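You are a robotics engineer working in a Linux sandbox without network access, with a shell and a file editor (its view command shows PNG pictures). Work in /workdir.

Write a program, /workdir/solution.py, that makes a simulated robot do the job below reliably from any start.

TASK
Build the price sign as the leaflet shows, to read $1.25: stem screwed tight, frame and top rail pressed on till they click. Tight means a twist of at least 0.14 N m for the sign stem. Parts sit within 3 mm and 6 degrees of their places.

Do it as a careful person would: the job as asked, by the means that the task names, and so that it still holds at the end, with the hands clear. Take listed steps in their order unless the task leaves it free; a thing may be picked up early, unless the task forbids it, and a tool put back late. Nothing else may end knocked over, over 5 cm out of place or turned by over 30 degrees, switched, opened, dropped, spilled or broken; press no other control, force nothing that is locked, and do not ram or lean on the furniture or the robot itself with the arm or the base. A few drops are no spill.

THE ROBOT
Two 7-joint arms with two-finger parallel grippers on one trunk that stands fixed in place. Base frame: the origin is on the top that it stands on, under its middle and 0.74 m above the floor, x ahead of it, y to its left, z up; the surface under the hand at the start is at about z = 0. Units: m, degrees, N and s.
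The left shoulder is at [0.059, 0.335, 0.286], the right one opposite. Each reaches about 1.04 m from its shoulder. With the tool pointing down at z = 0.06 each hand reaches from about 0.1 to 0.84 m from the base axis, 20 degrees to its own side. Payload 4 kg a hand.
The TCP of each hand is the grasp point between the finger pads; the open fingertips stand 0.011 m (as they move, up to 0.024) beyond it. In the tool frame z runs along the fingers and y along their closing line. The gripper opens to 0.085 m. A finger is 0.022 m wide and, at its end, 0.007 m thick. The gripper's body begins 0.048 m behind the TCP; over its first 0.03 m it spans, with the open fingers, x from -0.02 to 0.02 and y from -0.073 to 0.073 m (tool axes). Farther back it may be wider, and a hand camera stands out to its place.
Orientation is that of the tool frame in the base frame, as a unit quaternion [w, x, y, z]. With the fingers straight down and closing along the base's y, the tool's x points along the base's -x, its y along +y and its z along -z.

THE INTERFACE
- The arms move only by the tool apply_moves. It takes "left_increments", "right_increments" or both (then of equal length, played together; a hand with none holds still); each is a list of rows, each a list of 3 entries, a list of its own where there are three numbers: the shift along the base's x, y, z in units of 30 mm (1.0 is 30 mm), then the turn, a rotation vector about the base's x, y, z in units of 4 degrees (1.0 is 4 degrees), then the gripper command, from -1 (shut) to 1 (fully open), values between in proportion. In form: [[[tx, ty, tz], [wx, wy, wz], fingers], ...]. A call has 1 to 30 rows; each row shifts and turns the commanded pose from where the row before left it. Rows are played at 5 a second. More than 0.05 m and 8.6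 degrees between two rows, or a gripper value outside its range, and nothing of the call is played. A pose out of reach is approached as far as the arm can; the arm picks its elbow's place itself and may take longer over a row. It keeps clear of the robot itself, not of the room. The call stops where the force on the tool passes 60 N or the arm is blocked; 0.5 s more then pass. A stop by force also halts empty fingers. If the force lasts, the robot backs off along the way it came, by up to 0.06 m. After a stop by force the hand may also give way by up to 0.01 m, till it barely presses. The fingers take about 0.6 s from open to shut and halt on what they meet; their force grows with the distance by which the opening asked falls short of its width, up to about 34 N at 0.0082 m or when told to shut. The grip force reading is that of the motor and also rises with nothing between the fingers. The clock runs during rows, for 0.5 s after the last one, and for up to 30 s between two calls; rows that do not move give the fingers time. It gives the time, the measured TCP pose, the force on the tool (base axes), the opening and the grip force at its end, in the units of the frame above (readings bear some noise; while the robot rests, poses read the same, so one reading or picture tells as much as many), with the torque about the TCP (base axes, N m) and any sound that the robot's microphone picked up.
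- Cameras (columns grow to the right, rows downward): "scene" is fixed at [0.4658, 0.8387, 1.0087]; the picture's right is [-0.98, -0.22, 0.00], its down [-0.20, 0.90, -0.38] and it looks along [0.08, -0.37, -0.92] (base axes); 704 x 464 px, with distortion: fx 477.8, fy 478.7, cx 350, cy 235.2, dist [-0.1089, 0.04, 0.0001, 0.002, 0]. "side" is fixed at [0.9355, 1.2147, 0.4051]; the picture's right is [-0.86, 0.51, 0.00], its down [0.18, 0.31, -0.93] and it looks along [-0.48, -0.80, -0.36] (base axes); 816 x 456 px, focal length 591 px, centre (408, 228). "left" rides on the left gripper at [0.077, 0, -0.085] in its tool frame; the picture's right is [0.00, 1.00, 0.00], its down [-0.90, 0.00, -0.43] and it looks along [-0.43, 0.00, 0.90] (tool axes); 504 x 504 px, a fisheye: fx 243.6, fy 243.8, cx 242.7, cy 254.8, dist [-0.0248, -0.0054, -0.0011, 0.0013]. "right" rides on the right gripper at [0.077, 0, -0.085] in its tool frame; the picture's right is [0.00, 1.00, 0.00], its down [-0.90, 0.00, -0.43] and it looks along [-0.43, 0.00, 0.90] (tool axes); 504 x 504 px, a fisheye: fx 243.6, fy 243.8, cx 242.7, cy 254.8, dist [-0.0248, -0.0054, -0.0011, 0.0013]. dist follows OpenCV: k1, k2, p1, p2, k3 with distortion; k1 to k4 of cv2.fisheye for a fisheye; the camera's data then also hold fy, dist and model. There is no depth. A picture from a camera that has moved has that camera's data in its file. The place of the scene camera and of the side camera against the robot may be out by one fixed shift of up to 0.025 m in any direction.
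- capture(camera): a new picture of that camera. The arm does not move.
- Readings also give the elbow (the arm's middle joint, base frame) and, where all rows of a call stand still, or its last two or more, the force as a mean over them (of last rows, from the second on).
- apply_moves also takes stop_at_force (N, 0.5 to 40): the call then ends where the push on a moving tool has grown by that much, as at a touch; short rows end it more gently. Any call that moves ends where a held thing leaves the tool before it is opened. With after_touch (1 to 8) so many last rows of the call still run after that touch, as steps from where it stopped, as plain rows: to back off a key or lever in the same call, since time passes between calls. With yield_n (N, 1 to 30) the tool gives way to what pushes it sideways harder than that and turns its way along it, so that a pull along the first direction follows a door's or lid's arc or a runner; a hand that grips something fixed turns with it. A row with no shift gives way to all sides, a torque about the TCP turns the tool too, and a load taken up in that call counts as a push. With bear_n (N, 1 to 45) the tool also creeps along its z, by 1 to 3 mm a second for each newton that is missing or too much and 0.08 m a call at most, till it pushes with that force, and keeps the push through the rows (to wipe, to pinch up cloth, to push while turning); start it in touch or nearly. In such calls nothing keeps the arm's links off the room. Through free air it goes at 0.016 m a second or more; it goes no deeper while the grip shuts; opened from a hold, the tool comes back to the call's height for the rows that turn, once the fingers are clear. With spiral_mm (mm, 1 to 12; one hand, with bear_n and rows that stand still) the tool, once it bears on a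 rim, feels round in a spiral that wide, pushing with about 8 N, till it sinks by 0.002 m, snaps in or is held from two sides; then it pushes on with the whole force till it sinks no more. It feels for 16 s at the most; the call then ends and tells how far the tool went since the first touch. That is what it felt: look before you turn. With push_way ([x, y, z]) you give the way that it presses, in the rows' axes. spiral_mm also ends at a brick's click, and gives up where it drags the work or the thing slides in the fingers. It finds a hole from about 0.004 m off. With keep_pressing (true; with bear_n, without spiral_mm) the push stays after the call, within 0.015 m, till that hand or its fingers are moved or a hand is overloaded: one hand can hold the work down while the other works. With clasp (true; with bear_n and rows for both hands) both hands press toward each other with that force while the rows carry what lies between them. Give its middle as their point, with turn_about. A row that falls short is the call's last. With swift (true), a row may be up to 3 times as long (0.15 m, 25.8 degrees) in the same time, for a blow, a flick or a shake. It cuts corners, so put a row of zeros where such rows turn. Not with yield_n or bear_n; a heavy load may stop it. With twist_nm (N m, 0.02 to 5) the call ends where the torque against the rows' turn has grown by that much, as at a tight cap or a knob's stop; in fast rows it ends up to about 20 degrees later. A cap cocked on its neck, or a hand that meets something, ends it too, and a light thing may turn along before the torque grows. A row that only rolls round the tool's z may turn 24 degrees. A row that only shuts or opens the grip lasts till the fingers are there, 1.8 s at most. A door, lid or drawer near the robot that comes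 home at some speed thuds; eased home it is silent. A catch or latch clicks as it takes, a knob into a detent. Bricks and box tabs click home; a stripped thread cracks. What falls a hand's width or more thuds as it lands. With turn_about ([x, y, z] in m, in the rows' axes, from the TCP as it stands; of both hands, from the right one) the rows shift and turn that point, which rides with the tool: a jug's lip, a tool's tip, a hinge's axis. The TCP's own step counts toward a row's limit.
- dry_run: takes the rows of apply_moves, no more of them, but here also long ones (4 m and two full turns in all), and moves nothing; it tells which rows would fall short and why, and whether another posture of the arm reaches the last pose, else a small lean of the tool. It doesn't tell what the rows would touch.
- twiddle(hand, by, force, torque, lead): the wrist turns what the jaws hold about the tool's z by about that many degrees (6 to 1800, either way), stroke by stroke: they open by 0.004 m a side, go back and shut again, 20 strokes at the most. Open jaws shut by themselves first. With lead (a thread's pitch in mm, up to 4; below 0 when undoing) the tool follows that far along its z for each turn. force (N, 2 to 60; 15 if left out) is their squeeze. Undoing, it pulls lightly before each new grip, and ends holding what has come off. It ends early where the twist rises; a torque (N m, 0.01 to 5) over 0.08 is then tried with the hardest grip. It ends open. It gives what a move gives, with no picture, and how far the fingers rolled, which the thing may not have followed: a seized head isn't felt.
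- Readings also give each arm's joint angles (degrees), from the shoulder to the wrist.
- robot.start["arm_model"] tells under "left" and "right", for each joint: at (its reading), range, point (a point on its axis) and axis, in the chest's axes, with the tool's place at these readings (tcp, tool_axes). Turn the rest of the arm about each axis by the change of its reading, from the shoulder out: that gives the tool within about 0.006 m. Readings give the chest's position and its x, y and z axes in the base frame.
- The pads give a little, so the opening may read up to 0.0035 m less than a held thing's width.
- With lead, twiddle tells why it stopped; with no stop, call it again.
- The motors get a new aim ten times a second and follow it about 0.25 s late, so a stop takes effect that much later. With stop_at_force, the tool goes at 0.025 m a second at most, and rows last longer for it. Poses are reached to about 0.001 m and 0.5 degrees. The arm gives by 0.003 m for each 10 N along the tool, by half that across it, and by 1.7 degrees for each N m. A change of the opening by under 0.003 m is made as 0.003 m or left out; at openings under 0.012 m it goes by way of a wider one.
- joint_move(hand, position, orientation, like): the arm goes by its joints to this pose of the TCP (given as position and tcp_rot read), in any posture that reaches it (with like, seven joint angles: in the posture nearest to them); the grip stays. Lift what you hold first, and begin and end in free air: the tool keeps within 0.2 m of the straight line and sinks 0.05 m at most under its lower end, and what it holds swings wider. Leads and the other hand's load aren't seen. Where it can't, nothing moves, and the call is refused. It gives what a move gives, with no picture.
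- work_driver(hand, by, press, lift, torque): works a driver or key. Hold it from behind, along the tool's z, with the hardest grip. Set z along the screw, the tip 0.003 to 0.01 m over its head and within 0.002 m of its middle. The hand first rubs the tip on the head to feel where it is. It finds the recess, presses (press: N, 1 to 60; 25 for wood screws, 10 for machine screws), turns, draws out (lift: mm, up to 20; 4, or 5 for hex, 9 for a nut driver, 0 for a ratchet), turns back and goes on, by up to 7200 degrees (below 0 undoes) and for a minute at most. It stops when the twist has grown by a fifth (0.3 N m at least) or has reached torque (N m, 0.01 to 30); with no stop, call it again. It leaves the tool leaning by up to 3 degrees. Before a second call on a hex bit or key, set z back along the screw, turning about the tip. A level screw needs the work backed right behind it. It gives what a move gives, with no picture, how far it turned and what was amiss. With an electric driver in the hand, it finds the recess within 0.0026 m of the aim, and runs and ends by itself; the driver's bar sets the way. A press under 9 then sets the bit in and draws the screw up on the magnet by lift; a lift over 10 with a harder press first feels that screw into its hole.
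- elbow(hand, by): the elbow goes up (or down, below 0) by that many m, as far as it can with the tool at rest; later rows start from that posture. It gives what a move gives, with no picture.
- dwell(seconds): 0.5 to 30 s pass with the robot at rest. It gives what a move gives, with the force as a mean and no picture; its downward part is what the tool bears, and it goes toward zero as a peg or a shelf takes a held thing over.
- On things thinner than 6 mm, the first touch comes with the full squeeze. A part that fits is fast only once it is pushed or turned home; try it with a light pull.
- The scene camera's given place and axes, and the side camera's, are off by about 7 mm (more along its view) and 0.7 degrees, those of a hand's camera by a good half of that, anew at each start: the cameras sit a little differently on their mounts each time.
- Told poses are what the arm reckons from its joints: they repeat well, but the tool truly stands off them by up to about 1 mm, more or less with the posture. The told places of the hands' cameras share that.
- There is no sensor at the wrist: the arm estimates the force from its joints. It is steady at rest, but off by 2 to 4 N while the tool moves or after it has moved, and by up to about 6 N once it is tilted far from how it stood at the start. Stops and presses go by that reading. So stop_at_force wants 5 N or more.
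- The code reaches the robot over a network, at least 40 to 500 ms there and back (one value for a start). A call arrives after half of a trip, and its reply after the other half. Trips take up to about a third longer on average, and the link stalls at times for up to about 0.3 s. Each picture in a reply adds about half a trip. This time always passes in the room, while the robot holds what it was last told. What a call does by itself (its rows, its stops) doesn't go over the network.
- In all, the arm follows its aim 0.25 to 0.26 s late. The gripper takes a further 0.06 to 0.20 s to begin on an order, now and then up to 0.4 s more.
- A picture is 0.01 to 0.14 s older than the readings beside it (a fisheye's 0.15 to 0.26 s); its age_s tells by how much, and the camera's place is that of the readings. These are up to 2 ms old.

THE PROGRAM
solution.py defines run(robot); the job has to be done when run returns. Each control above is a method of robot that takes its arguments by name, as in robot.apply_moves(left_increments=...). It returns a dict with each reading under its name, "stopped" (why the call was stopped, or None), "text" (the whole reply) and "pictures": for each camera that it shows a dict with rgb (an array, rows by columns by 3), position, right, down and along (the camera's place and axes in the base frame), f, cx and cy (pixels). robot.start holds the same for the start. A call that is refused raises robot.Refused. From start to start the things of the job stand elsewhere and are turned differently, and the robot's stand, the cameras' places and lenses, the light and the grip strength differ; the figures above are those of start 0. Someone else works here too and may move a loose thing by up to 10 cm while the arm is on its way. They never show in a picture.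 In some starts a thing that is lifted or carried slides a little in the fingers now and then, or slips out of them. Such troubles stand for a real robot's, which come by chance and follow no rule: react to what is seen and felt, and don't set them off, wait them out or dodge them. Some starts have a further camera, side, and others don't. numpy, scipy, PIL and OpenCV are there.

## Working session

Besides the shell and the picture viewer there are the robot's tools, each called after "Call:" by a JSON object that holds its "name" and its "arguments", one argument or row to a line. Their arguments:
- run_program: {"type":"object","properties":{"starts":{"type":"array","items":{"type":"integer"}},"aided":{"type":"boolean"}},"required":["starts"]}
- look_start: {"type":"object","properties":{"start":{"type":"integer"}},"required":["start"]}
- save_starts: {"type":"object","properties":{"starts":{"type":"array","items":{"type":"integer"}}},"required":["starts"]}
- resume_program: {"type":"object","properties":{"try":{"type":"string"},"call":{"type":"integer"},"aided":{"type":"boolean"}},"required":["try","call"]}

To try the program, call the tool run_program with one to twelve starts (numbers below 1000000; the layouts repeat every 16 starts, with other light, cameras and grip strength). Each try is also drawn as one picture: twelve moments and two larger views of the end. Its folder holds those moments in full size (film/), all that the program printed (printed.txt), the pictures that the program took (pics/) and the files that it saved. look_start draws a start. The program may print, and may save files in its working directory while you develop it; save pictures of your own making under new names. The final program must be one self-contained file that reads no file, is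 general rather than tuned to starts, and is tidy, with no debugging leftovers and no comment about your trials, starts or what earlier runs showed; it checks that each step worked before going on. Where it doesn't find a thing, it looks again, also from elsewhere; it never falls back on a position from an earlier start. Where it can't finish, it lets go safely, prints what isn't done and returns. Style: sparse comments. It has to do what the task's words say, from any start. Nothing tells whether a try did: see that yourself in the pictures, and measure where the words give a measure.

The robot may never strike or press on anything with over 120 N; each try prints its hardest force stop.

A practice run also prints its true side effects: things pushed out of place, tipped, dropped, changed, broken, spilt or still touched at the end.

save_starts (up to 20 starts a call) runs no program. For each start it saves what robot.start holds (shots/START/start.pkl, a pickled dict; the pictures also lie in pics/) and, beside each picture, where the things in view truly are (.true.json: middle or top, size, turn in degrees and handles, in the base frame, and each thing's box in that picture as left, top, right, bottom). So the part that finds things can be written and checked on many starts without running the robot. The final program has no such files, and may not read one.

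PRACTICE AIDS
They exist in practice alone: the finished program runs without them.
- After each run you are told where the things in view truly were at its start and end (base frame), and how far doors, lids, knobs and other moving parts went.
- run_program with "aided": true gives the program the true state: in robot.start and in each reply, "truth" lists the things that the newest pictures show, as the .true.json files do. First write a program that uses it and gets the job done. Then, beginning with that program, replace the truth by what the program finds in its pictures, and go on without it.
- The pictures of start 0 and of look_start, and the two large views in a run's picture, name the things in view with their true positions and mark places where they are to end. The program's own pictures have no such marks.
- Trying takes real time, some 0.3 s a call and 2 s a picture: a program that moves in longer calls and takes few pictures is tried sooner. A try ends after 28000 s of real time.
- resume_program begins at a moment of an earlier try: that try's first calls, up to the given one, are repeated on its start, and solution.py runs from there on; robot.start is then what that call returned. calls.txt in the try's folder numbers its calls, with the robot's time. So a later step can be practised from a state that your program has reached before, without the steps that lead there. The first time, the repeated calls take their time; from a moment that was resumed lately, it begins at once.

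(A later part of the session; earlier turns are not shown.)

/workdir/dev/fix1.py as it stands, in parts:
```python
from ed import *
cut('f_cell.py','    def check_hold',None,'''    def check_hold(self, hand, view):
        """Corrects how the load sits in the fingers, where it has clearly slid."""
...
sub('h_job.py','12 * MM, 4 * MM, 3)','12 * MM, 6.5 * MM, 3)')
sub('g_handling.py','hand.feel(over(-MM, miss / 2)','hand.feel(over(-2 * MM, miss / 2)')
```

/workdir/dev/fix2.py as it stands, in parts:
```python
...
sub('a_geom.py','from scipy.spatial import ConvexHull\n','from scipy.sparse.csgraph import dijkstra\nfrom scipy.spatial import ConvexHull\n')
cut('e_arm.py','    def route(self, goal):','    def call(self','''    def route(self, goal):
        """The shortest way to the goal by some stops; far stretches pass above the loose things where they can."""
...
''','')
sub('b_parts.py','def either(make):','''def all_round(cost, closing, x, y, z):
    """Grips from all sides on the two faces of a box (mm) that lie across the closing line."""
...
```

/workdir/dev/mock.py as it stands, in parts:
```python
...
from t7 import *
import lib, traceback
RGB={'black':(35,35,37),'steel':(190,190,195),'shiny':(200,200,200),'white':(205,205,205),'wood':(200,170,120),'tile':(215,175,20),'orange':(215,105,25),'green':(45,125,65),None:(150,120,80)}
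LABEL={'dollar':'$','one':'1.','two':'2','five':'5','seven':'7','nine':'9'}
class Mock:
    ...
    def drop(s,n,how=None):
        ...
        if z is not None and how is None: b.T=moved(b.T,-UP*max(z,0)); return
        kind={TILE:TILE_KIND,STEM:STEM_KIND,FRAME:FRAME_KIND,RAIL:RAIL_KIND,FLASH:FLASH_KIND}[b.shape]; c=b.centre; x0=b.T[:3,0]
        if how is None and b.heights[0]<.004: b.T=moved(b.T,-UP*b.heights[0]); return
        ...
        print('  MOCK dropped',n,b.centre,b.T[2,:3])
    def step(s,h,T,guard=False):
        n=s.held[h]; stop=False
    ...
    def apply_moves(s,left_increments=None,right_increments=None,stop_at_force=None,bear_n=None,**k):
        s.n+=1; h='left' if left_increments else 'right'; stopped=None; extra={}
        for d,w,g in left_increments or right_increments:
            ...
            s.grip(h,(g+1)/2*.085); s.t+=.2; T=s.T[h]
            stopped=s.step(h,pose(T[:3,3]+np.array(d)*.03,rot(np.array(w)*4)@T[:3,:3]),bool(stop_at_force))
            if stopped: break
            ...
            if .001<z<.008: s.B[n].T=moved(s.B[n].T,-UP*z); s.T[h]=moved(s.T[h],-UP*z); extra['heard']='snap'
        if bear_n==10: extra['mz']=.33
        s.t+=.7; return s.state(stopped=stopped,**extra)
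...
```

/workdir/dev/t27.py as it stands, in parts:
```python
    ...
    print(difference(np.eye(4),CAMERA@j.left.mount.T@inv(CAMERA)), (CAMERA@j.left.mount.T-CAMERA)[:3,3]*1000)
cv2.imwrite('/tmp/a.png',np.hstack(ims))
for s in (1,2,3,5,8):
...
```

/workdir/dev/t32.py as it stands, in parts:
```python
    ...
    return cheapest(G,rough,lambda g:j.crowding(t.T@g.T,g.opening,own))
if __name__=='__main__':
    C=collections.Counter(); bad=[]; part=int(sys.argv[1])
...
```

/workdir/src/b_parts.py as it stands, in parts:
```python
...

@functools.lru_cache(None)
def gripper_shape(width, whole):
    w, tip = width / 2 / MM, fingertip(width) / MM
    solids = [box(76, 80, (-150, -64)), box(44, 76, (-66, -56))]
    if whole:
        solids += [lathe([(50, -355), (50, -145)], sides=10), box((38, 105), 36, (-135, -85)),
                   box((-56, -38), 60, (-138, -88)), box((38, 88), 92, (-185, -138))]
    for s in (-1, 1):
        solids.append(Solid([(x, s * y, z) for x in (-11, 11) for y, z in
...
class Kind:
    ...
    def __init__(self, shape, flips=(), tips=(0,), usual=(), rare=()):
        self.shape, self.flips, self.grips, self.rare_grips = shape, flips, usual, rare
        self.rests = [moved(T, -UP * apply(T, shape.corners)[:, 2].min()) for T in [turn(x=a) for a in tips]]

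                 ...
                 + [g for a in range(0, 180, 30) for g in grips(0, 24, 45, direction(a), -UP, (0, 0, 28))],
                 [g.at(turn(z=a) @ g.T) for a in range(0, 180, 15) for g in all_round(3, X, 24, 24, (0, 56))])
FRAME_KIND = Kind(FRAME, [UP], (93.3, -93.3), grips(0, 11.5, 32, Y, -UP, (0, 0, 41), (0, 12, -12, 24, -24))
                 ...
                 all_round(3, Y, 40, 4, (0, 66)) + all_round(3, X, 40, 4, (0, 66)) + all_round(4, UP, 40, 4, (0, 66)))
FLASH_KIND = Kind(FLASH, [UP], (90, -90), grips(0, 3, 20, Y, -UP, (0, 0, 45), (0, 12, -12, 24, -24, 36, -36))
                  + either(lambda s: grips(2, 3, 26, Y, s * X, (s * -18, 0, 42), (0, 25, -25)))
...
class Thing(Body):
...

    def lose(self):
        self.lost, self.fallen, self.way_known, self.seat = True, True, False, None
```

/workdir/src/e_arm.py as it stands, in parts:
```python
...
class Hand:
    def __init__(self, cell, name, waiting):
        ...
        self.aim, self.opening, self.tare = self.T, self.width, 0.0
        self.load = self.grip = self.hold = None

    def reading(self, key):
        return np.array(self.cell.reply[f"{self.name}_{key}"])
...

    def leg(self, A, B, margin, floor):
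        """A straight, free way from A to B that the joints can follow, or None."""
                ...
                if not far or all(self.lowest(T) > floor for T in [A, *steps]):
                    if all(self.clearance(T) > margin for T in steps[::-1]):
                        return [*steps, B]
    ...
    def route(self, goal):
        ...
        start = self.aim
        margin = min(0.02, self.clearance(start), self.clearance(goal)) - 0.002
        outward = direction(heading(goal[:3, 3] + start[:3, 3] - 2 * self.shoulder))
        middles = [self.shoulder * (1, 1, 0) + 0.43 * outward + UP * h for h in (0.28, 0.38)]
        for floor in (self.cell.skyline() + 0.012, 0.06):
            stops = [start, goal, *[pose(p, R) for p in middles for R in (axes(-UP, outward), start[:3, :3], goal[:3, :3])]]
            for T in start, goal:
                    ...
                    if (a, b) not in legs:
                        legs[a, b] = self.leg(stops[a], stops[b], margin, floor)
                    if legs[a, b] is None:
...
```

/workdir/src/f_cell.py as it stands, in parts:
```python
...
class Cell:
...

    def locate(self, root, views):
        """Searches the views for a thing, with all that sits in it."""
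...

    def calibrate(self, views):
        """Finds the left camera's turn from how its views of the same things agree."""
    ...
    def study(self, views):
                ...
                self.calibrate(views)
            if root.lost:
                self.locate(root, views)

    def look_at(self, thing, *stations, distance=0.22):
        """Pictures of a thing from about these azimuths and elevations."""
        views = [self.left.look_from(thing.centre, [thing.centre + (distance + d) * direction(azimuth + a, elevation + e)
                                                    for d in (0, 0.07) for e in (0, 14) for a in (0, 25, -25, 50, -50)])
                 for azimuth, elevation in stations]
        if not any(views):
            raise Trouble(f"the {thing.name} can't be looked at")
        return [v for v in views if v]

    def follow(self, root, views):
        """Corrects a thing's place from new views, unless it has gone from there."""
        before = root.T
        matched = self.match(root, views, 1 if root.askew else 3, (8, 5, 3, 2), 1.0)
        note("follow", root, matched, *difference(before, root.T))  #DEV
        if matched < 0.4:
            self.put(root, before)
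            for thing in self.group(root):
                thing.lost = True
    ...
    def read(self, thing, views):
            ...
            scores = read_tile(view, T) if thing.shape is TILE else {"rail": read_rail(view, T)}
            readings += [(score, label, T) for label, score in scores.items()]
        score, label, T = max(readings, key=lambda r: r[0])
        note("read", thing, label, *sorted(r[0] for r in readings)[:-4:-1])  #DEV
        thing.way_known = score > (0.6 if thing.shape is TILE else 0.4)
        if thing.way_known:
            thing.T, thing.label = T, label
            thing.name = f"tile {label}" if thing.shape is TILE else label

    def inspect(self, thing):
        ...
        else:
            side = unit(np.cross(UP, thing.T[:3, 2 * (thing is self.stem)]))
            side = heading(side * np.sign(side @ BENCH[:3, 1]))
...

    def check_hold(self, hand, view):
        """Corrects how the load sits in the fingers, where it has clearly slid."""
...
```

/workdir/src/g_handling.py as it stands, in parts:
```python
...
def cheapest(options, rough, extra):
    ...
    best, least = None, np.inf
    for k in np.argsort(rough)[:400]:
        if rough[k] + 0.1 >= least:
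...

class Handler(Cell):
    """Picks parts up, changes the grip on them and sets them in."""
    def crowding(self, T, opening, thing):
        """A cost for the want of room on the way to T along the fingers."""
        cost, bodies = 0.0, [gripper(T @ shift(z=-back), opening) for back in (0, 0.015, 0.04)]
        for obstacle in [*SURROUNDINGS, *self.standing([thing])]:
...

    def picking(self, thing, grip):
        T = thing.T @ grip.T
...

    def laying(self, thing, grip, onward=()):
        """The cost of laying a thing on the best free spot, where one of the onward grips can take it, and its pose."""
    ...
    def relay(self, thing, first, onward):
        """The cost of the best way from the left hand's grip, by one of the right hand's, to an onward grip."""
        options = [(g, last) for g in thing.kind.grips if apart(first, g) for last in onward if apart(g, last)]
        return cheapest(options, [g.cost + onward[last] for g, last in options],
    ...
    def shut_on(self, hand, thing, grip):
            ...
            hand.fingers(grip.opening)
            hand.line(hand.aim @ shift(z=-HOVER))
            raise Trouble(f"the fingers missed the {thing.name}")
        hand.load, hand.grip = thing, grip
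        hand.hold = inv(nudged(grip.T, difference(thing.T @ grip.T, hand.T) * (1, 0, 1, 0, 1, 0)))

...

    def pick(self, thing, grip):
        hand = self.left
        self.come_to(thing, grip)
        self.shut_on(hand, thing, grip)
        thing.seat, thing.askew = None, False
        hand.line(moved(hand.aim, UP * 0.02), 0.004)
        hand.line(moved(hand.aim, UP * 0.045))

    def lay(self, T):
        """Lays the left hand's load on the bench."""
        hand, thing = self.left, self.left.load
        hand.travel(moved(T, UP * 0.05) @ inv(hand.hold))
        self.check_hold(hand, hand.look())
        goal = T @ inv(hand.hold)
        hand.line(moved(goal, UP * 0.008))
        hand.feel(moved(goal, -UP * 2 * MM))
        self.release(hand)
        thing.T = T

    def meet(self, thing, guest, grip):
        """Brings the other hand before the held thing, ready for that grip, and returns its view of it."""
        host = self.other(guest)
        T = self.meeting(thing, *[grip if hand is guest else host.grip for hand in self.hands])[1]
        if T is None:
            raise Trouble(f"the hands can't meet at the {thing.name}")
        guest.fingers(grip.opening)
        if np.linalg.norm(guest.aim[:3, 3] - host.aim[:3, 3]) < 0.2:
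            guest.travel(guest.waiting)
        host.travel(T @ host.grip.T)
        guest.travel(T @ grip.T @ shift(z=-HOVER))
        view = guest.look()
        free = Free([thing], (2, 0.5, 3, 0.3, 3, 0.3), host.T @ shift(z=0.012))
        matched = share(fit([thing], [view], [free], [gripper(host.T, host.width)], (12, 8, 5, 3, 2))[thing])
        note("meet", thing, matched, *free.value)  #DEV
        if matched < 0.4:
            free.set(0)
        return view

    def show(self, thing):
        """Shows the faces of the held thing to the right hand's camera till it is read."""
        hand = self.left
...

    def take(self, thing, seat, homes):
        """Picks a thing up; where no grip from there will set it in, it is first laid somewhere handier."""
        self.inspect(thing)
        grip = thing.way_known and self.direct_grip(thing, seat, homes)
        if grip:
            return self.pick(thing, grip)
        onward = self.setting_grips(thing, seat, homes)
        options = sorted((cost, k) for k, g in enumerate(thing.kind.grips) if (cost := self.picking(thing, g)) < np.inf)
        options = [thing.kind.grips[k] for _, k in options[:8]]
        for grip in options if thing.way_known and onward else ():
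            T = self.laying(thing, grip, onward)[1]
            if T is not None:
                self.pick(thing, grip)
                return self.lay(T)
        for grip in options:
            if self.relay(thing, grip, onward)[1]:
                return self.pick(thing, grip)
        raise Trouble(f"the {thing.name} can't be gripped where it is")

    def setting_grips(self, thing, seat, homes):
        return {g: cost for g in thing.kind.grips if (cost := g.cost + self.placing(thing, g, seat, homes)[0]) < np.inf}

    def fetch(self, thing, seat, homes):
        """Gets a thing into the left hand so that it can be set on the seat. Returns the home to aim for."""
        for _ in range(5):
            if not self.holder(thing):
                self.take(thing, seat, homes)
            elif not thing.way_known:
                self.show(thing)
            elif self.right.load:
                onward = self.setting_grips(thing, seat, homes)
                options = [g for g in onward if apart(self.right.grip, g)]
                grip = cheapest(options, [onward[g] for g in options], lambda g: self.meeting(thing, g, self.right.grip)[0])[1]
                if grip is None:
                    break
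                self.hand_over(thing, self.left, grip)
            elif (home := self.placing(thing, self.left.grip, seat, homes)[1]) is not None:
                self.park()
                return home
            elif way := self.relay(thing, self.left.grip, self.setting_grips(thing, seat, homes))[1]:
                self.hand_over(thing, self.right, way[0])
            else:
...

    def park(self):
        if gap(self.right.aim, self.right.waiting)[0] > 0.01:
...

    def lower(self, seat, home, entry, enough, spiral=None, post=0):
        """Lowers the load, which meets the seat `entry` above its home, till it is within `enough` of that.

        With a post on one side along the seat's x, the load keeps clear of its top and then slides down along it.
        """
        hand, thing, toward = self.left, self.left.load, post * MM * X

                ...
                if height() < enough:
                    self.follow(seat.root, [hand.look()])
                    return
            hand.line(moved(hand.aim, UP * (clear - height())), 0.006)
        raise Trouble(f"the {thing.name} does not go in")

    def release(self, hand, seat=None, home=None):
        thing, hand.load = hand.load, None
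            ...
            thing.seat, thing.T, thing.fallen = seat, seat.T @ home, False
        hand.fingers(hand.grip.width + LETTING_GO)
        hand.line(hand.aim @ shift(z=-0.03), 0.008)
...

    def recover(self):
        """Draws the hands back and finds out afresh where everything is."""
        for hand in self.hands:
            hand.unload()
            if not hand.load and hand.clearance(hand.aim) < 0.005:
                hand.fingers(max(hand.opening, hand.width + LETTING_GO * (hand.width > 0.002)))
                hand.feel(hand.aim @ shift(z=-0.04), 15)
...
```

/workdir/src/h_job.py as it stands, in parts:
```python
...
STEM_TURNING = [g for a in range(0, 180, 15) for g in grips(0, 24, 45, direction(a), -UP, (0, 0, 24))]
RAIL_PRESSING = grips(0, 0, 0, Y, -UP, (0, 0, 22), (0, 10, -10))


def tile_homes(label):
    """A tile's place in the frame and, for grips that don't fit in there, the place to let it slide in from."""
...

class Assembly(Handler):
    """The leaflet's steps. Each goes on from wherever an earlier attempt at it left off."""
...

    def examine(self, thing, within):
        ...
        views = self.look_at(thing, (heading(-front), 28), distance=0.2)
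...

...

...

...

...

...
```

```bash
cd /workdir/dev; cat > t33.py <<'E'
from t32 import *
def render(B,c,az,el,d=.3,size=260,f=380):
    eye=c+d*direction(az,el); R=axes(c-eye,np.cross(c-eye,UP)); uv=np.indices((size,size))[::-1].reshape(2,-1).T-size/2
    rays=unit(np.c_[uv/f,np.ones(len(uv))])@R.T; t=np.where(rays[:,2]<-.01,-eye[2]/np.minimum(rays[:,2],-.01),9); q=apply(inv(BENCH),eye+rays*t[:,None]); im=np.where(((q[:,1]<.14)&(q[:,1]>-.46))[:,None],BENCH_RGB,(190,175,150))
    for b in B:
        o=apply(inv(b.T),eye); r=rays@b.T[:3,:3]
        for so in b.shape.solids:
            e=so.entry(o,r); k=np.flatnonzero((e<t)&(e>.01))
            if not len(k): continue
            P=o+r[k]*e[k,None]; N=so.planes[(P@so.planes[:,:3].T+so.planes[:,3]).argmax(1),:3]
            im[k]=np.array((80,80,90) if so.colour=='black' else RGB[so.colour] if hasattr(b,'name') else (60,90,200))*(.75+.3*(N@b.T[:3,:3].T@unit([.3,.5,1])))[:,None]; t[k]=e[k]
    return np.clip(im,0,255).reshape(size,size,3)[...,::-1].astype(np.uint8).copy()
def sheet(ims,n=7): 
    ims=ims+[ims[0]*0]*(-len(ims)%n); cv2.imwrite('/tmp/a.png',np.vstack([np.hstack(ims[i:i+n]) for i in range(0,len(ims),n)]))
if __name__=='__main__':
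    ims=[]
    for i in map(int,sys.argv[1:]):
        j,t=scene(i); im=render(j.things,t.centre,150,45); cv2.putText(im,'%d %s %.2f %.2f'%(i,t.name,*t.centre[:2]),(3,14),0,.45,(255,255,255)); cv2.circle(im,(130,130),45,(255,255,255)); ims.append(im)
    sheet(ims)
E
python t33.py 33 39 59 77 91 117 119 239 267 281 283 16 18 26 38 106 174 242 272 274 304
```

```text
(no output)
```

View /tmp/a.png

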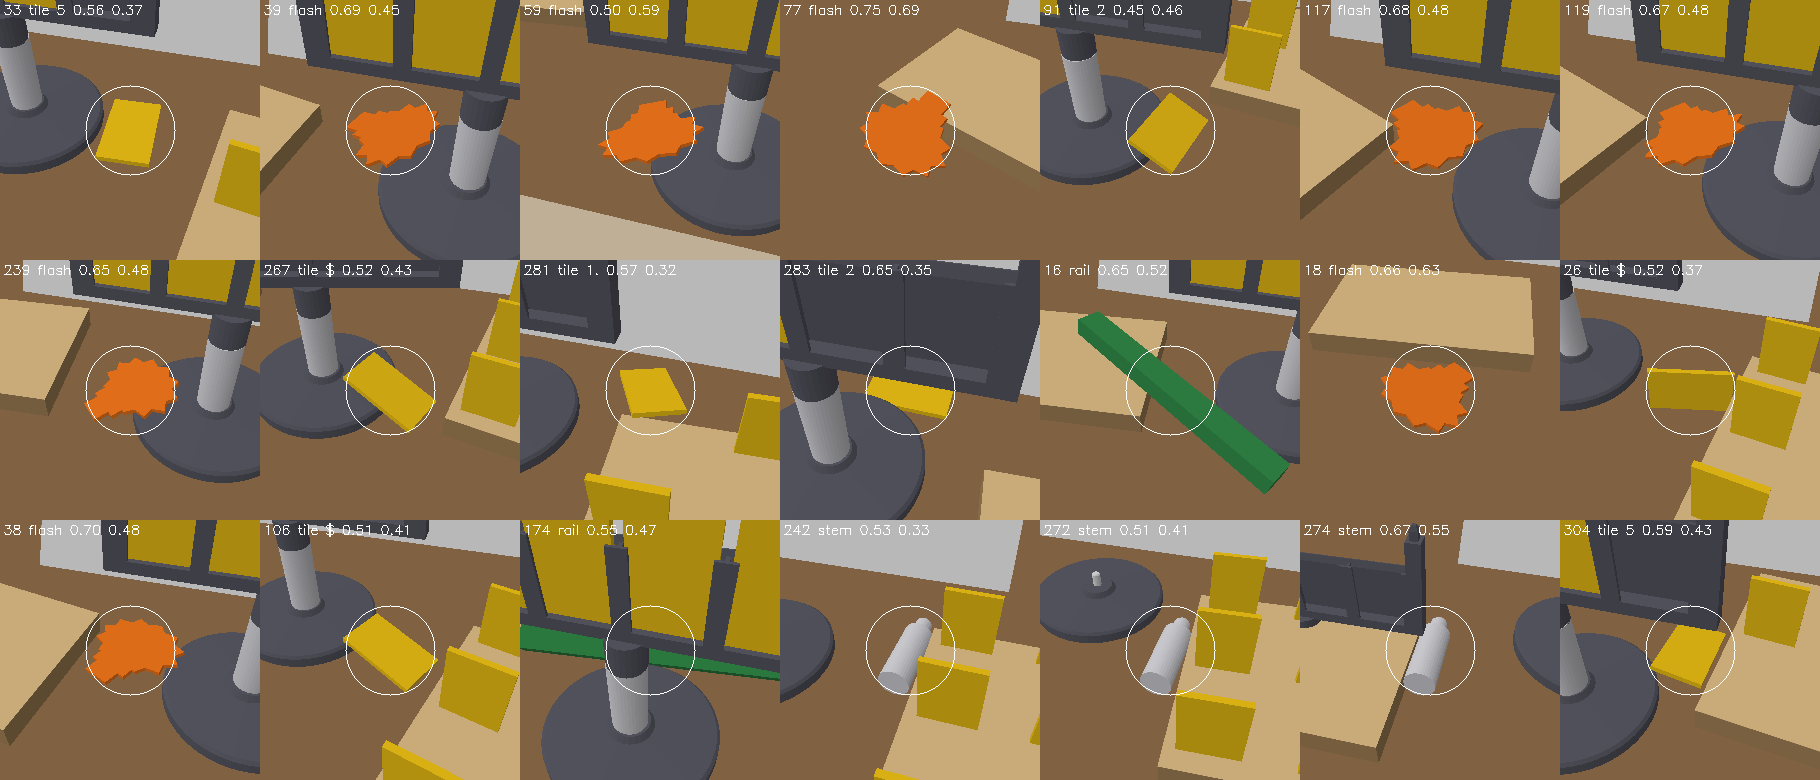

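```bash
cd /workdir/dev; cat > fix3.py <<'E'
from ed import *
# parts
sub('b_parts.py','''        self.shape, self.flips, self.grips, self.rare_grips = shape, flips, usual, rare
''','''        self.shape, self.flips, self.usual, self.grips = shape, flips, usual, [*usual, *rare]
''')
sub('b_parts.py','for a in range(0, 180, 15) for g in all_round(3, X, 24, 24, (0, 56))]','for a in range(0, 180, 30) for g in all_round(3, X, 24, 24, (0, 56))]')
# cell
cut('f_cell.py','    def locate(self','    def calibrate','''    def locate(self, root, views, within=1.0):
        """Searches the views for a thing, with all that sits in it, within some distance of its last place."""
        group, before, large = self.group(root), root.T, root is self.leaflet
        shape, last = merged(group), apply(inv(BENCH), root.centre) * self.seen(root)
        rests = [shift(z=level) @ T for T in root.kind.rests for level in (0, 0.019)[:1 + root.fallen]]
        low, high = np.maximum(WORK_AREA[0], last - within), np.minimum(WORK_AREA[1], last + within)
        if not root.fallen:
            high[2] = max(apply(T, shape.corners)[:, 2].max() for T in rests) + 0.012
        cloud = Cloud(views, shape.colour, self.standing(group), BENCH, low, high, 0.01 if large else 0.004)
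        yaws = heading(FACING[:3, 0]) + np.array([-1, 1]) * (20 if large else 180)
        options = [(before, root.askew)] * (not root.lost)
        options += [(T, askew) for askew in (False, True)[:1 + root.fallen] for T in search(shape, cloud, rests, askew, yaws)]
        found = []
        for T, askew in options:
            for turned in flipped(shape, T, root.kind.flips[:1] if root.shape is not TILE else ()):
                root.askew = askew
                self.put(root, turned)
                matched = self.match(root, views, 6 + 14 * large, (20, 14, 8, 5, 3) if large else (8, 5, 3, 2))
                bulk = max(cloud.score(shape, np.array([T, root.T])))
                note("candidate", root, askew, bulk, matched)  #DEV
                found.append((bulk + matched - 0.1 * askew + 0.04 * root.T[:3, 0] @ before[:3, 0], root.T, askew))
        score, T, root.askew = max(found, key=lambda f: f[0], default=(0, before, False))
        self.put(root, T if score > 0.7 else before)
        self.put(root, moved(root.T, UP * max(0, -root.heights[0])))
        for thing in group:
            thing.lost = score <= 0.7
        note("located", root, score)  #DEV

'''.replace(' * self.seen(root)','').replace('within=1.0','within=2.0'))
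cut('f_cell.py','    def look_at(self','    def follow','''    def look_at(self, thing, *stations, distance=0.22):
        """Pictures of a thing from about these azimuths and elevations, where little hides it."""
        def hidden(eye):
            sight = apply(thing.T, thing.shape.points[::7]) - eye
            first = np.min([o.entry(eye, unit(sight)) for o in self.standing([thing])], axis=0)
            return round(3 * np.mean(first < np.linalg.norm(sight, axis=1) - 0.003)) * thing.fallen

        views = []
        for azimuth, elevation in stations:
            eyes = [thing.centre + (distance + d) * direction(azimuth + a, elevation + e)
                    for d in (0, 0.07) for e in (0, 14, -16)[:2 + thing.fallen] for a in (0, 25, -25, 50, -50)]
            views.append(self.left.look_from(thing.centre, sorted(eyes, key=hidden)))
        if not any(views):
            raise Trouble(f"the {thing.name} can't be looked at")
        return [v for v in views if v]

''')
sub('f_cell.py','''        thing.way_known = score > (0.6 if thing.shape is TILE else 0.4)
        if thing.way_known:
            thing.T, thing.label = T, label
''','''        if score > (0.6 if thing.shape is TILE else 0.4):
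            thing.T, thing.label, thing.way_known = T, label, True
''')
cut('f_cell.py','''            side = unit(np.cross(UP, thing.T''','    def check_hold','''            before, side = thing.T, unit(np.cross(UP, thing.T[:3, 2 * (thing is self.stem)]))
            side = heading(side * np.sign(side @ BENCH[:3, 1]))
            views = self.look_at(thing, *[(side + 90, 55), (side - 90, 55)] * thing.fallen, (side, 50), (side, 84))
            if thing.fallen:
                self.locate(thing, views, thing.shape.radius + 0.08)
            else:
                self.choose_attitude(thing, views)
            if thing.lost:
                raise Trouble(f"the {thing.name} is not where it was seen")
            if not thing.fallen:
                self.follow(thing, views[-1:])
            if thing.shape in (TILE, RAIL):
                thing.T = min(flipped(thing.shape, thing.T, (X, Y, UP)), key=lambda T: gap(before, T)[1])
                thing.way_known &= gap(before, thing.T)[1] < 40
        if thing.shape in (TILE, RAIL):
            self.read(thing, views)
        else:
            thing.way_known = True

    def choose_attitude(self, thing, views):
        """Finds which way a loose thing rests on the bench."""
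        centre, yaw, found = thing.centre, heading(thing.T[:3, 0]), []
        for rest in thing.kind.rests:
            T = turn(z=yaw) @ rest
            for thing.T in flipped(thing.shape, moved(T, (centre - apply(T, thing.shape.centre)) * (1, 1, 0)),
                                   [Y] * (thing.shape in (STEM, FLASH))):
                found.append((self.match(thing, views, 5, (12, 8, 5, 3, 2)), thing.T))
        note("attitude", thing, *[f[0] for f in found])  #DEV
        thing.T = max(found, key=lambda f: f[0])[1]

''')
# handling
sub('g_handling.py','np.argsort(rough)[:400]','np.argsort(rough)[:800]')
sub('g_handling.py','''class Handler(Cell):''','''@functools.lru_cache(None)
def slips_on(shape, grip):
    """Whether the open fingers get into that grip without touching the part."""
    body = Body(shape, np.eye(4))
    return all(gripper(grip.T @ shift(z=-back), grip.opening).clearance(body) > 0.5 * MM for back in (0, 0.02, 0.04))


class Handler(Cell):''')
sub('g_handling.py','for back in (0, 0.015, 0.04)]','for back in (0, 0.015, 0.04, HOVER)]')
cut('g_handling.py','    def picking(self','    def laying','''    def picking(self, thing, grips, further=lambda grip: 0):
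        """The cost of the best of these grips on a thing where it is, with any further cost, and that grip."""
        def extra(grip):
            cost = self.crowding(thing.T @ grip.T, grip.opening, thing)
            return cost + further(grip) if cost < np.inf and (grip.cost < 3 or slips_on(thing.shape, grip)) else np.inf

        return cheapest(grips, self.left.reach(thing.T @ np.array([g.T for g in grips])) + [g.cost for g in grips], extra)

    def placing(self, thing, grip, seat, homes):
        """The cost of setting a thing at the best of its homes on the seat with that grip, and that home."""
        if abs(apply(grip.T, UP * fingertip(grip.width))[0]) > 0.03:
            return np.inf, None
        places, costs = zip(*homes)
        return cheapest(places, self.left.reach(seat.T @ np.array(places) @ grip.T) + costs,
                        lambda home: self.crowding(seat.T @ home @ grip.T, grip.width + LETTING_GO, thing))

    def direct_grip(self, thing, seat, homes):
        """The cost of the best grip that both takes the thing from where it is and sets it in, and that grip."""
        grips = thing.kind.grips if thing.seat else thing.kind.usual
        return self.picking(thing, grips, lambda grip: self.placing(thing, grip, seat, homes)[0])

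''')
sub('g_handling.py','for g in thing.kind.grips if apart(first, g)','for g in thing.kind.usual if apart(first, g)')
sub('g_handling.py','''            hand.line(hand.aim @ shift(z=-HOVER))
            raise Trouble(f"the fingers missed''','''            hand.line(hand.aim @ shift(z=-HOVER))
            thing.doubted = True
            raise Trouble(f"the fingers missed''') if 0 else None
cut('g_handling.py','    def pick(self','    def lay(self','''    def pick(self, thing, grip):
        """Grips a thing and lifts it: straight up, or else sideways out from under what overhangs it."""
        hand = self.left
        self.come_to(thing, grip)
        self.shut_on(hand, thing, grip)
        thing.seat, thing.askew = None, False
        start, obstacles = hand.aim, self.obstacles(hand)

        def room(by):
            return np.array([min(body.clearance(o) for body in hand.bodies(moved(start, by))) for o in obstacles])

        def scraping(way):
            steps = [*np.linspace(0 * UP, way[0], 3)[1:], *np.linspace(way[0], way[1], 6)[1:]]
            return sum(300 * np.maximum(0, least - room(by)).sum() for by in steps) + 20 * (0.03 - room(way[1]).min())

        least = np.minimum(room(0 * UP), 0.004) - 0.001
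        ways = [(UP * 0.02, UP * 0.065)] + [(UP * h, UP * h + 0.08 * aside) for h in (0.02, 0.007) for aside in
                                            [-start[:3, 2]] + [direction(a, 15) for a in range(0, 360, 30)]]
        rough = [0.6 * (k > 0) + np.minimum(hand.strain(moved(start, way[1])) / 5, 5) for k, way in enumerate(ways)]
        way = cheapest(ways, rough, scraping)[1]
        note("lift", thing, *way[1] / MM)  #DEV
        hand.line(moved(start, way[0]), 0.004)
        hand.line(moved(start, way[1]))

    def drag(self, thing):
        """Draws a thing that can't be gripped to a freer spot, with the fingertips on top of it."""
        hand, others, centre = self.left, self.standing([thing]), thing.centre

        def tightness(way):
            passing = min(Body(thing.shape, moved(thing.T, k * way + UP * MM)).clearance(o)
                          for k in (0.15, 0.3, 0.5, 0.75, 1) for o in others)
            room = min(o.distance(centre + way + UP * np.c_[[0, 0.05, 0.1]], 0.1) for o in others)
            return 300 * max(0, -passing) + 40 * (0.1 - room) + 100 * max(0, apply(inv(BENCH), centre + way)[1] - 0.07)

        ways = [d * direction(a) for a in range(0, 360, 15) for d in (0.03, 0.055, 0.08)]
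        ways = sorted(((tightness(way), way) for way in ways), key=lambda w: w[0])[:12]
        rays = unit([(x, y, -0.5) for x in (0, -0.011, 0.011) for y in (0, -0.011, 0.011)])
        spots = [centre + UP * 0.5 + ray * far for ray, far in zip(rays, thing.entry(centre + UP * 0.5, rays)) if far < 1]
        leans = [(0, 0), (25, 0), (0, 25), (0, -25), (0, 45), (0, -45), (0, 60), (0, -60), (40, 0)]
        options = [(pose(spot, axes(-UP, direction(a)) @ rot([x, y, 0]))
                    @ shift(-0.011 * np.sign(-y), -0.008 * np.sign(x), -fingertip(0)),
                    np.hypot(x, y) / 60 + 30 * np.linalg.norm((spot - centre)[:2]))
                   for spot in spots for a in range(0, 360, 30) for x, y in leans]

        def drawing(T):
            if self.crowding(T, 0, thing) == np.inf:
                return np.inf, None
            return cheapest([way for _, way in ways], [cost + hand.reach(moved(T, way)) for cost, way in ways],
                            lambda way: sum(self.crowding(moved(T, k * way), 0, thing) for k in (0.25, 0.5, 0.75, 1)) / 2)

        T = cheapest([T for T, _ in options], [cost + hand.reach(T) + ways[0][0] for T, cost in options],
                     lambda T: drawing(T)[0] - ways[0][0])[1]
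        if T is None:
            raise Trouble(f"the {thing.name} can't be got at where it is")
        way = drawing(T)[1]
        note("drag", thing, *way / MM, *T[:3, 2])  #DEV
        hand.fingers(0)
        hand.travel(T @ shift(z=-HOVER))
        hand.line(moved(T, UP * 0.006))
        hand.feel(moved(T, -UP * 0.006), 6)
        hand.press(7, between(hand.aim, moved(hand.aim, way), 0.005))
        hand.line(moved(hand.aim, UP * 0.006))
        hand.line(hand.aim @ shift(z=-HOVER))
        thing.T, thing.fallen = moved(thing.T, way), True

''')
cut('g_handling.py','    def take(self','    def park','''    def take(self, thing, seat, homes):
        """Picks a thing up; where no grip from there will set it in, it is first brought somewhere handier."""
        grip = thing.way_known and self.direct_grip(thing, seat, homes)[1]
        if grip:
            return self.pick(thing, grip)
        onward, grips, options = self.setting_grips(thing, seat, homes), list(thing.kind.grips), []
        while len(options) < 8 and (grip := self.picking(thing, grips)[1]):
            options.append(grip)
            grips.remove(grip)
        for grip in options if thing.way_known and onward else ():
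            T = self.laying(thing, grip, onward)[1]
            if T is not None:
                self.pick(thing, grip)
                return self.lay(T)
        for grip in options:
            if self.relay(thing, grip, onward)[1]:
                return self.pick(thing, grip)
        if options:
            self.pick(thing, options[0])
        elif thing.seat:
            raise Trouble(f"the {thing.name} can't be gripped where it is")
        else:
            self.drag(thing)

    def setting_grips(self, thing, seat, homes):
        return {g: cost for g in thing.kind.usual if (cost := g.cost + self.placing(thing, g, seat, homes)[0]) < np.inf}

    def has_landed(self, thing, seat, home):
        """Whether a thing that fell has come to rest in its place."""
        x, y, z, *turned = difference(seat.T @ home, thing.T)
        return thing.way_known and np.hypot(x, y) < 3 and -7 < z < 3 and np.hypot(*turned[:2]) < 6 and abs(turned[2]) < 10

    def install(self, thing, seat, homes, **lowering):
        """Brings a thing from wherever it is to one of its homes on the seat, by as many changes of grip as it takes."""
        for _ in range(10):
            if thing.seat is seat:
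                return
            if not self.holder(thing):
                self.inspect(thing)
                if any(self.has_landed(thing, seat, home) for home, _ in homes):
                    thing.seat, thing.fallen, thing.askew = seat, False, False
                else:
                    self.take(thing, seat, homes)
            elif self.right.load:
                onward = self.setting_grips(thing, seat, homes)
                options = [g for g in onward if apart(self.right.grip, g)]
                grip = cheapest(options, [onward[g] for g in options], lambda g: self.meeting(thing, g, self.right.grip)[0])[1]
                if grip:
                    self.hand_over(thing, self.left, grip)
                else:
                    self.put_down(self.right)
            elif not thing.way_known:
                self.show(thing)
            elif self.left.grip.cost < 3 + 9 * (not thing.fallen) and \\
                    (home := self.placing(thing, self.left.grip, seat, homes)[1]) is not None:
                self.park()
                self.lower(seat, home, **lowering)
                self.release(self.left)
                thing.seat, thing.T, thing.fallen = seat, seat.T @ home, False
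            elif way := self.relay(thing, self.left.grip, self.setting_grips(thing, seat, homes))[1]:
                self.hand_over(thing, self.right, way[0])
            else:
                self.put_down(self.left)
        raise Trouble(f"no grip on the {thing.name} will set it in")

''')
cut('g_handling.py','    def release(self','        hand.fingers(hand.grip.width + LETTING_GO)','''    def release(self, hand):
        hand.load = None
''')
sub('g_handling.py','''        self.release(hand)
        thing.lose()
''','''        self.release(hand)
        thing.fallen = thing.askew = True
''')
sub('g_handling.py','''        self.park()
        self.survey()
''','''        self.park()
        if look or any(thing.lost for thing in self.things[1:]):
            self.survey()
''')
sub('g_handling.py','''    def recover(self):
        """Draws the hands back and finds out afresh where everything is."""''','''    def recover(self, look):
        """Draws the hands back and, if need be, finds out afresh where everything is."""''')
E
python fix3.py; grep -n "" ../src/h_job.py | sed -n 1,20p >/dev/null
```

```text
(no output)
```

```bash
cd /workdir/dev; cat > fix4.py <<'E'
from ed import *
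sub('f_cell.py','root.kind.flips[:1] if root.shape is not TILE else ()','root.kind.flips[:1]')
sub('f_cell.py','''            if root.lost:
                self.locate(root, views)
''','''            if root.lost:
                self.locate(root, views)
                root.fallen |= root.lost and bool(root.kind.grips) and not first
''')
sub('b_parts.py','FLASH_KIND = Kind(FLASH, [UP]','FLASH_KIND = Kind(FLASH, [Y]')
sub('e_arm.py','''        self.load = self.grip = self.hold = None
''','''        self.load = self.grip = self.hold = None
        self.sure = True  # whether the load's hold is known well enough to set it in
''')
sub('g_handling.py','''        grips = thing.kind.grips if thing.seat else thing.kind.usual
''','''        grips = thing.kind.grips if thing.seat else [g for g in thing.kind.usual if g.cost < 1 or not thing.askew]
''')
sub('g_handling.py','''        hand.load, hand.grip = thing, grip
''','''        hand.load, hand.grip, hand.sure = thing, grip, grip.cost < 1 or not thing.askew
''')
cut('g_handling.py','    def has_landed','    def install','''    def settle(self, thing, seat, homes):
        """Whether a thing has come to rest in one of its homes, as a fallen one may."""
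        for home, _ in homes:
            x, y, z, *tilt, yaw = difference(seat.T @ home, thing.T)
            if thing.way_known and np.hypot(x, y) < 3 and -7 < z < 3 and np.hypot(*tilt) < 6 and abs(yaw) < 8:
                thing.set_in(seat, home @ turn(z=yaw))
        return thing.seat is seat

''')
sub('g_handling.py','''                if any(self.has_landed(thing, seat, home) for home, _ in homes):
                    thing.seat, thing.fallen, thing.askew = seat, False, False
                else:
''','''                if not self.settle(thing, seat, homes):
''')
cut('g_handling.py','            elif self.left.grip.cost < 3','            elif way :=','''            elif self.left.sure and (home := self.placing(thing, self.left.grip, seat, homes)[1]) is not None:
                self.park()
                self.lower(seat, home, **lowering)
''')
sub('g_handling.py','''    def lower(self, seat, home, entry, enough, spiral=None, post=0):
        """Lowers the load, which meets the seat `entry` above its home, till it is within `enough` of that.
''','''    def lower(self, seat, home, rim, enough, spiral=None, post=0):
        """Lowers the load, which meets the seat at the height `rim`, till it is within `enough` of its home, and lets go.
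''')
sub('g_handling.py','hand, thing, toward = self.left, self.left.load, post * MM * X','hand, thing, entry, toward = self.left, self.left.load, rim - home[2, 3], post * MM * X')
sub('g_handling.py','''                    self.follow(seat.root, [hand.look()])
                    return
''','''                    self.follow(seat.root, [hand.look()])
                    thing.set_in(seat, home)
                    return self.release(hand)
''')
sub('g_handling.py','''        raise Trouble(f"the {thing.name} does not go in")''','''        hand.sure = False
        raise Trouble(f"the {thing.name} does not go in")''')
sub('b_parts.py','''    def lose(self):''','''    def set_in(self, seat, home):
        self.seat, self.T, self.fallen, self.askew = seat, seat.T @ home, False, False

    def lose(self):''')
cut('h_job.py','    def examine','        level = hand.aim','''    def examine(self, thing, within):
        """Looks at the sign, twice if in doubt, and makes sure that a part sits where it is thought to."""
        front = heading(-(self.frame.T if self.frame.root is self.foot else FACING)[:3, 1])
        for station in (front, 28), (front + 30, 18):
            views = self.look_at(thing, station, distance=0.2)
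            self.follow(self.foot, views)
            home = thing.T
            matched = self.adjust(thing, views, (2, 0, 4, 0, 2, 0))
            (off, turned), thing.T = gap(home, thing.T), home
            if thing.shape is TILE or thing is self.rail:
                self.read(thing, views)
            upright, thing.T = thing.T[2, 2] > 0 and (thing is self.rail or gap(home, thing.T)[1] < 90), home
            if matched > 0.3 and off < within and turned < 4 and upright:
                return
        thing.lose()
        raise Trouble(f"the {thing.name} does not sit as it should")

    def fit_stem(self):
        hand, stem = self.left, self.stem
        self.install(stem, self.foot, STEM_HOMES, rim=32 * MM, enough=3 * MM, spiral=4)
        self.examine(stem, 8 * MM)
        self.come_to(stem, self.best(stem, STEM_TURNING))
''')
cut('h_job.py','    def sign_yaw','    def click','''    def frame_homes(self):
        """The frame's homes, facing about the bench's front, with a cost for the room they leave the later steps."""
        frame, rail = self.frame, Body(RAIL, self.frame.T)
        tiles = [next(t for t in self.tiles if t.label == label) for label in PRICE]
        before, homes = {thing: thing.T for thing in [frame, *tiles]}, []
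        for yaw in (0, 15, -15, 30, -30):
            frame.T = pose(self.foot.T[:3, 3]) @ FACING @ turn(z=yaw) @ FRAME_HOME
            rail.T = frame.T @ RAIL_HOME
            level = [cost for g, cost in self.setting_grips(self.rail, frame, RAIL_HOMES).items() if abs(g.T[2, 2]) < 0.5]
            costs = [min(level, default=np.inf), self.direct_grip(self.flash, rail, FLASH_HOMES)[0]]
            for tile, home in zip(tiles, TILE_HOMES):
                costs.append(self.direct_grip(tile, frame, [(home, 0)])[0])
                tile.T = frame.T @ home
            note("yaw", frame, yaw, *map(float, costs))  #DEV
            homes.append((inv(self.foot.T) @ frame.T, np.minimum(costs, 9).sum() + abs(yaw) / 20))
            for thing, T in before.items():
                thing.T = T
            if max(costs) < 3:
                break
        return homes

    def fit_frame(self):
        hand, frame = self.left, self.frame
        if frame.seat is not self.foot:
            self.install(frame, self.foot, self.frame_homes(), rim=92.3 * MM, enough=9 * MM, spiral=4)
        grip = self.best(frame, FRAME_PRESSING)
        self.come_to(frame, grip)
        self.shut_on(hand, frame, grip)
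        self.click(28, 42)
        frame.T = self.foot.T @ turn(z=heading((inv(self.foot.T) @ frame.T)[:3, 0])) @ FRAME_HOME
        self.release(hand)
        self.examine(frame, 2 * MM)

    def best(self, thing, grips):
        grip = self.picking(thing, grips)[1]
        if grip is None:
            raise Trouble(f"the {thing.name} can't be got at on the sign")
        return grip

''')
cut('h_job.py','    def fit_tile','        hand.fingers(0)\n        hand.travel(moved(rail.T','''    def fit_tile(self, label):
        tile, home = next(t for t in self.tiles if t.label == label), TILE_HOMES[PRICE.index(label)]
        homes = [(home, 0), (shift(z=28 * MM) @ home, 3)]  # from a grip that doesn't fit in, it slides the last bit
        self.install(tile, self.frame, homes, rim=74 * MM, enough=10 * MM, post=int(home[0, 3] / 0.06))
        tile.set_in(self.frame, home)
        self.examine(tile, 3 * MM)

    def fit_rail(self):
        hand, rail = self.left, self.rail
        self.install(rail, self.frame, RAIL_HOMES, rim=108 * MM, enough=4 * MM, spiral=3)
        self.examine(rail, 6 * MM)
        grip = self.best(rail, RAIL_PRESSING)
''')
cut('h_job.py','    def fit_flash','                step(*arguments)','''    def fit_flash(self):
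        self.install(self.flash, self.rail, FLASH_HOMES, rim=22 * MM, enough=6.5 * MM, spiral=3)
        self.examine(self.flash, 3 * MM)

    def attempt(self, step, *arguments):
        for tries in range(8):
            try:
                if tries:
                    self.recover(look=tries % 2 == 0)
''')
cut('h_job.py','def tile_homes','class Assembly','')
sub('h_job.py','RAIL_PRESSING =','FRAME_PRESSING = FRAME_KIND.usual[:6]\nRAIL_PRESSING =')
E
python fix4.py; sed -n '/^TIGHT/,/def fit_stem/p' ../src/h_job.py | head -30
```

```text
TIGHT = 0.2
RAIL_RESTING = shift(z=1.5 * MM) @ RAIL_HOME
STEM_HOMES = [(turn(z=a) @ STEM_ON_STUD, 0) for a in range(0, 360, 15)]
RAIL_HOMES = [(RAIL_RESTING @ turn(z=a), 0) for a in (0, 180)]
FLASH_HOMES = [(FLASH_HOME @ turn(z=a), 0) for a in (0, 180)]
STEM_TURNING = [g for a in range(0, 180, 15) for g in grips(0, 24, 45, direction(a), -UP, (0, 0, 24))]
FRAME_PRESSING = FRAME_KIND.usual[:6]
RAIL_PRESSING = grips(0, 0, 0, Y, -UP, (0, 0, 22), (0, 10, -10))


class Assembly(Handler):
    """The leaflet's steps. Each goes on from wherever an earlier attempt at it left off."""

    def find_parts(self):
        if not self.surveys:
            place_camera_by_fingers([View(self.robot.start["pictures"]["right"], self.right.width, self.right.mount)])
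            self.park()
            self.survey()
        missing = [t.name for t in self.things if t.lost and t.root is t and t is not self.leaflet]
        if missing:
            raise Trouble(f"not found: {', '.join(missing)}")

    def examine(self, thing, within):
        """Looks at the sign, twice if in doubt, and makes sure that a part sits where it is thought to."""
        front = heading(-(self.frame.T if self.frame.root is self.foot else FACING)[:3, 1])
        for station in (front, 28), (front + 30, 18):
            views = self.look_at(thing, station, distance=0.2)
            self.follow(self.foot, views)
            home = thing.T
            matched = self.adjust(thing, views, (2, 0, 4, 0, 2, 0))
```

```bash
cd /workdir/dev; cat ../runs/018_start{1,2,3,5,8,15}/notes.txt | grep "read tile" | awk '{print $6,$7}' | sort -n | awk '{a[NR]=$0} END{for(i=1;i<=12;i++) printf "%s | ",a[i]; print ""; print a[int(NR/2)], NR}'; cat ../runs/018_start{1,2,3,5,8,15}/notes.txt | grep "read tile" | awk '{printf "%.2f %s %s %s %s\n",$6-$7,$1,$4,$5,$6}' | sort -n | head -8; grep -h "read rail" ../runs/018_start*/notes.txt | cut -c1-45
cat > fix5.py <<'E'
from ed import *
sub('h_job.py','''        self.shut_on(hand, frame, grip)
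        self.click(28, 42)
''','''        hand.grip = grip
        hand.fingers(0)
        self.click(28, 42)
''')
sub('g_handling.py','''            if not hand.load and hand.clearance(hand.aim) < 0.005:
''','''            if hand.clearance(hand.aim) < 0.005 and hand.load:
                hand.feel(moved(hand.aim, UP * 0.06), 15)
            elif hand.clearance(hand.aim) < 0.005:
''')
sub('e_arm.py','''        margin = min(0.02, self.clearance(start), self.clearance(goal)) - 0.002
''','''        ends, rooms = np.array([start[:3, 3], goal[:3, 3]]), np.array([self.clearance(start), self.clearance(goal)])
''')
sub('e_arm.py','''        for floor in (self.cell.skyline() + 0.012, 0.06):
''','''
        def free(T):
            return self.clearance(T) > min(0.02, *(rooms + widening * np.linalg.norm(ends - T[:3, 3], axis=1))) - 0.002

        for floor, widening in (self.cell.skyline() + 0.012, 0.15), (0.06, 0.05):
''')
sub('e_arm.py','self.leg(stops[a], stops[b], margin, floor)','self.leg(stops[a], stops[b], free, floor)')
sub('e_arm.py','def leg(self, A, B, margin, floor)','def leg(self, A, B, free, floor)')
sub('e_arm.py','if all(self.clearance(T) > margin for T in steps[::-1]):','if all(map(free, steps[::-1])):')
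sub('f_cell.py','for label, score in scores.items()]','for label, score in scores.items() if thing.label in (None, label)]')
sub('h_job.py','''            for tile in self.tiles:
                if not tile.way_known:
                    self.read(tile, views)
            if set(PRICE) <= {t.label for t in self.tiles}:
                return
''','''            for tile in self.tiles:
                if not tile.label:
                    self.read(tile, views)
            labels = [t.label for t in self.tiles]
            if all(labels.count(label) == 1 for label in PRICE):
                return
            for tile in self.tiles:
                if labels.count(tile.label) > 1:
                    tile.label = None
''')
s=open('mock.py').read()
a=s.index("        kind={TILE:TILE_KIND"); b=s.index("    def step(")
s=s[:a]+'''        b.T=fall(b,[o for o in s.B.values() if o is not b],BENCH,s.rng.normal(size=3)*.05*(how is not None),s.rng.normal(size=3)*.8*(how is not None),mu=.6)
        if how: print('  MOCK dropped',n,b.centre,b.T[2,:3])
'''+s[b:]
s=s.replace("import lib, traceback","import lib, traceback\nfrom drop import fall")
s=s.replace("        s.n+=1; h='left' if left_increments","        P0=s.T['left']; s.n+=1; h='left' if left_increments")
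s=s.replace("        if bear_n==10:","""        if bear_n==7:
            n=min(s.B,key=lambda n:gripper(P0,0).clearance(s.B[n])); b=s.B[n]; d=(s.T[h]-P0)[:3,3]*.9; print('  MOCK drag',n,d,'gap %.1f'%(gripper(P0,0).clearance(b)*1000))
            for _ in range(8): b.T=moved(b.T,d/8+UP*.001); s.drop(n)
        if bear_n==10:""")
s=s.replace("bool(stop_at_force))","bool(stop_at_force)) if bear_n!=7 else s.T.update({h:moved(T,np.array(d)*.03)})")
open('mock.py','w').write(s)
E
python fix5.py; (OMP_NUM_THREADS=1 python mock.py 9 3 > /tmp/m9.txt 2>&1 &) ; OMP_NUM_THREADS=1 python mock.py 13 0; grep -h "yaw" /tmp/mock_13.txt /tmp/mock_0.txt; cat /tmp/m9.txt
```

```text
0.07 0.00 | 0.12 0.00 | 0.13 0.00 | 0.15 0.00 | 0.16 0.00 | 0.18 0.10 | 0.19 0.00 | 0.26 0.26 | 0.27 0.26 | 0.37 0.27 | 0.38 0.34 | 0.41 0.38 | 
0.72 0.46 82
0.00 #13 7 0.90 0.61
0.00 #13 7 0.93 0.60
0.00 #181 $: 9 0.26
0.01 #13 7 0.88 0.62
0.01 #13 7 0.92 0.63
0.01 #13 7 0.93 0.58
0.01 #206 $: 9 0.27
0.03 #13 1. 0.90 0.41
#212 read rail: rail 0.81 0.77 0.05 ERR -1.0 
#234 read rail: rail 0.74 0.11 ERR 1.5 -1.5 2
#250 read rail: rail 0.80 0.10 ERR 1.1 -1.9 -
#410 read rail: rail 0.82 0.75 0.12 ERR -0.8 
#432 read rail: rail 0.72 0.16 ERR 0.8 -1.8 2
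#448 read rail: rail 0.75 0.10 ERR 1.5 -1.8 -
#210 read rail: rail 0.81 0.79 0.10 ERR -0.4 
#232 read rail: rail 0.70 0.12 ERR 0.2 -0.9 2
#247 read rail: rail 0.72 0.08 ERR 0.2 -1.9 -
#214 read rail: rail 0.80 0.08 0.00 ERR 1.3 0
#237 read rail: rail 0.80 0.13 ERR 1.6 -1.2 2
#253 read rail: rail 0.82 0.13 ERR 2.4 0.0 -0
== 13
  File "/workdir/src/g_handling.py", line 299, in install
    self.inspect(thing)
    ~~~~~~~~~~~~^^^^^^^
  File "/workdir/src/f_cell.py", line 197, in inspect
    views = self.look_at(thing, *[(side + 90, 55), (side - 90, 55)] * thing.fallen, (side, 50), (side, 84))
                                 ~~~~~~~~~~~~~~~~~~~~~~~~~~~~~~~~~~~^~~~~~~~~~~~~~
TypeError: can't multiply sequence by non-int of type 'numpy.bool'

#13 read tile 7 0.98 0.59 0.55
#13 read tile $ 0.94 0.13 0.00
#13 read tile 5 0.95 0.71 0.55
#13 read tile 9 0.96 0.67 0.59
   BAD ['stem', 'frame', 'rail', 'flash', '$', '1.', '2', '5'] calls 13 pics 6 sim 26 cpu 27
== 0
  File "/workdir/src/g_handling.py", line 299, in install
    self.inspect(thing)
    ~~~~~~~~~~~~^^^^^^^
  File "/workdir/src/f_cell.py", line 197, in inspect
    views = self.look_at(thing, *[(side + 90, 55), (side - 90, 55)] * thing.fallen, (side, 50), (side, 84))
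                                 ~~~~~~~~~~~~~~~~~~~~~~~~~~~~~~~~~~~^~~~~~~~~~~~~~
TypeError: can't multiply sequence by non-int of type 'numpy.bool'

#13 read tile 7 0.98 0.59 0.58
#13 read tile $ 0.96 0.17 0.00
#13 read tile 5 0.96 0.71 0.45
#13 read tile 9 0.96 0.67 0.62
   BAD ['stem', 'frame', 'rail', 'flash', '$', '1.', '2', '5'] calls 13 pics 6 sim 26 cpu 29
== 9
  File "/workdir/src/g_handling.py", line 299, in install
    self.inspect(thing)
    ~~~~~~~~~~~~^^^^^^^
  File "/workdir/src/f_cell.py", line 197, in inspect
    views = self.look_at(thing, *[(side + 90, 55), (side - 90, 55)] * thing.fallen, (side, 50), (side, 84))
                                 ~~~~~~~~~~~~~~~~~~~~~~~~~~~~~~~~~~~^~~~~~~~~~~~~~
TypeError: can't multiply sequence by non-int of type 'numpy.bool'

#13 read tile 7 0.98 0.59 0.58
#13 read tile $ 0.95 0.17 0.00
#13 read tile 5 0.96 0.71 0.44
#13 read tile 9 0.97 0.65 0.58
   BAD ['stem', 'frame', 'rail', 'flash', '$', '1.', '2', '5'] calls 13 pics 6 sim 27 cpu 27
== 3
  File "/workdir/src/g_handling.py", line 299, in install
    self.inspect(thing)
    ~~~~~~~~~~~~^^^^^^^
  File "/workdir/src/f_cell.py", line 197, in inspect
    views = self.look_at(thing, *[(side + 90, 55), (side - 90, 55)] * thing.fallen, (side, 50), (side, 84))
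                                 ~~~~~~~~~~~~~~~~~~~~~~~~~~~~~~~~~~~^~~~~~~~~~~~~~
TypeError: can't multiply sequence by non-int of type 'numpy.bool'

#13 read tile 7 0.98 0.58 0.57
#13 read tile $ 0.96 0.19 0.00
#13 read tile 5 0.97 0.70 0.50
#13 read tile 9 0.94 0.61 0.58
   BAD ['stem', 'frame', 'rail', 'flash', '$', '1.', '2', '5'] calls 13 pics 6 sim 28 cpu 29
```

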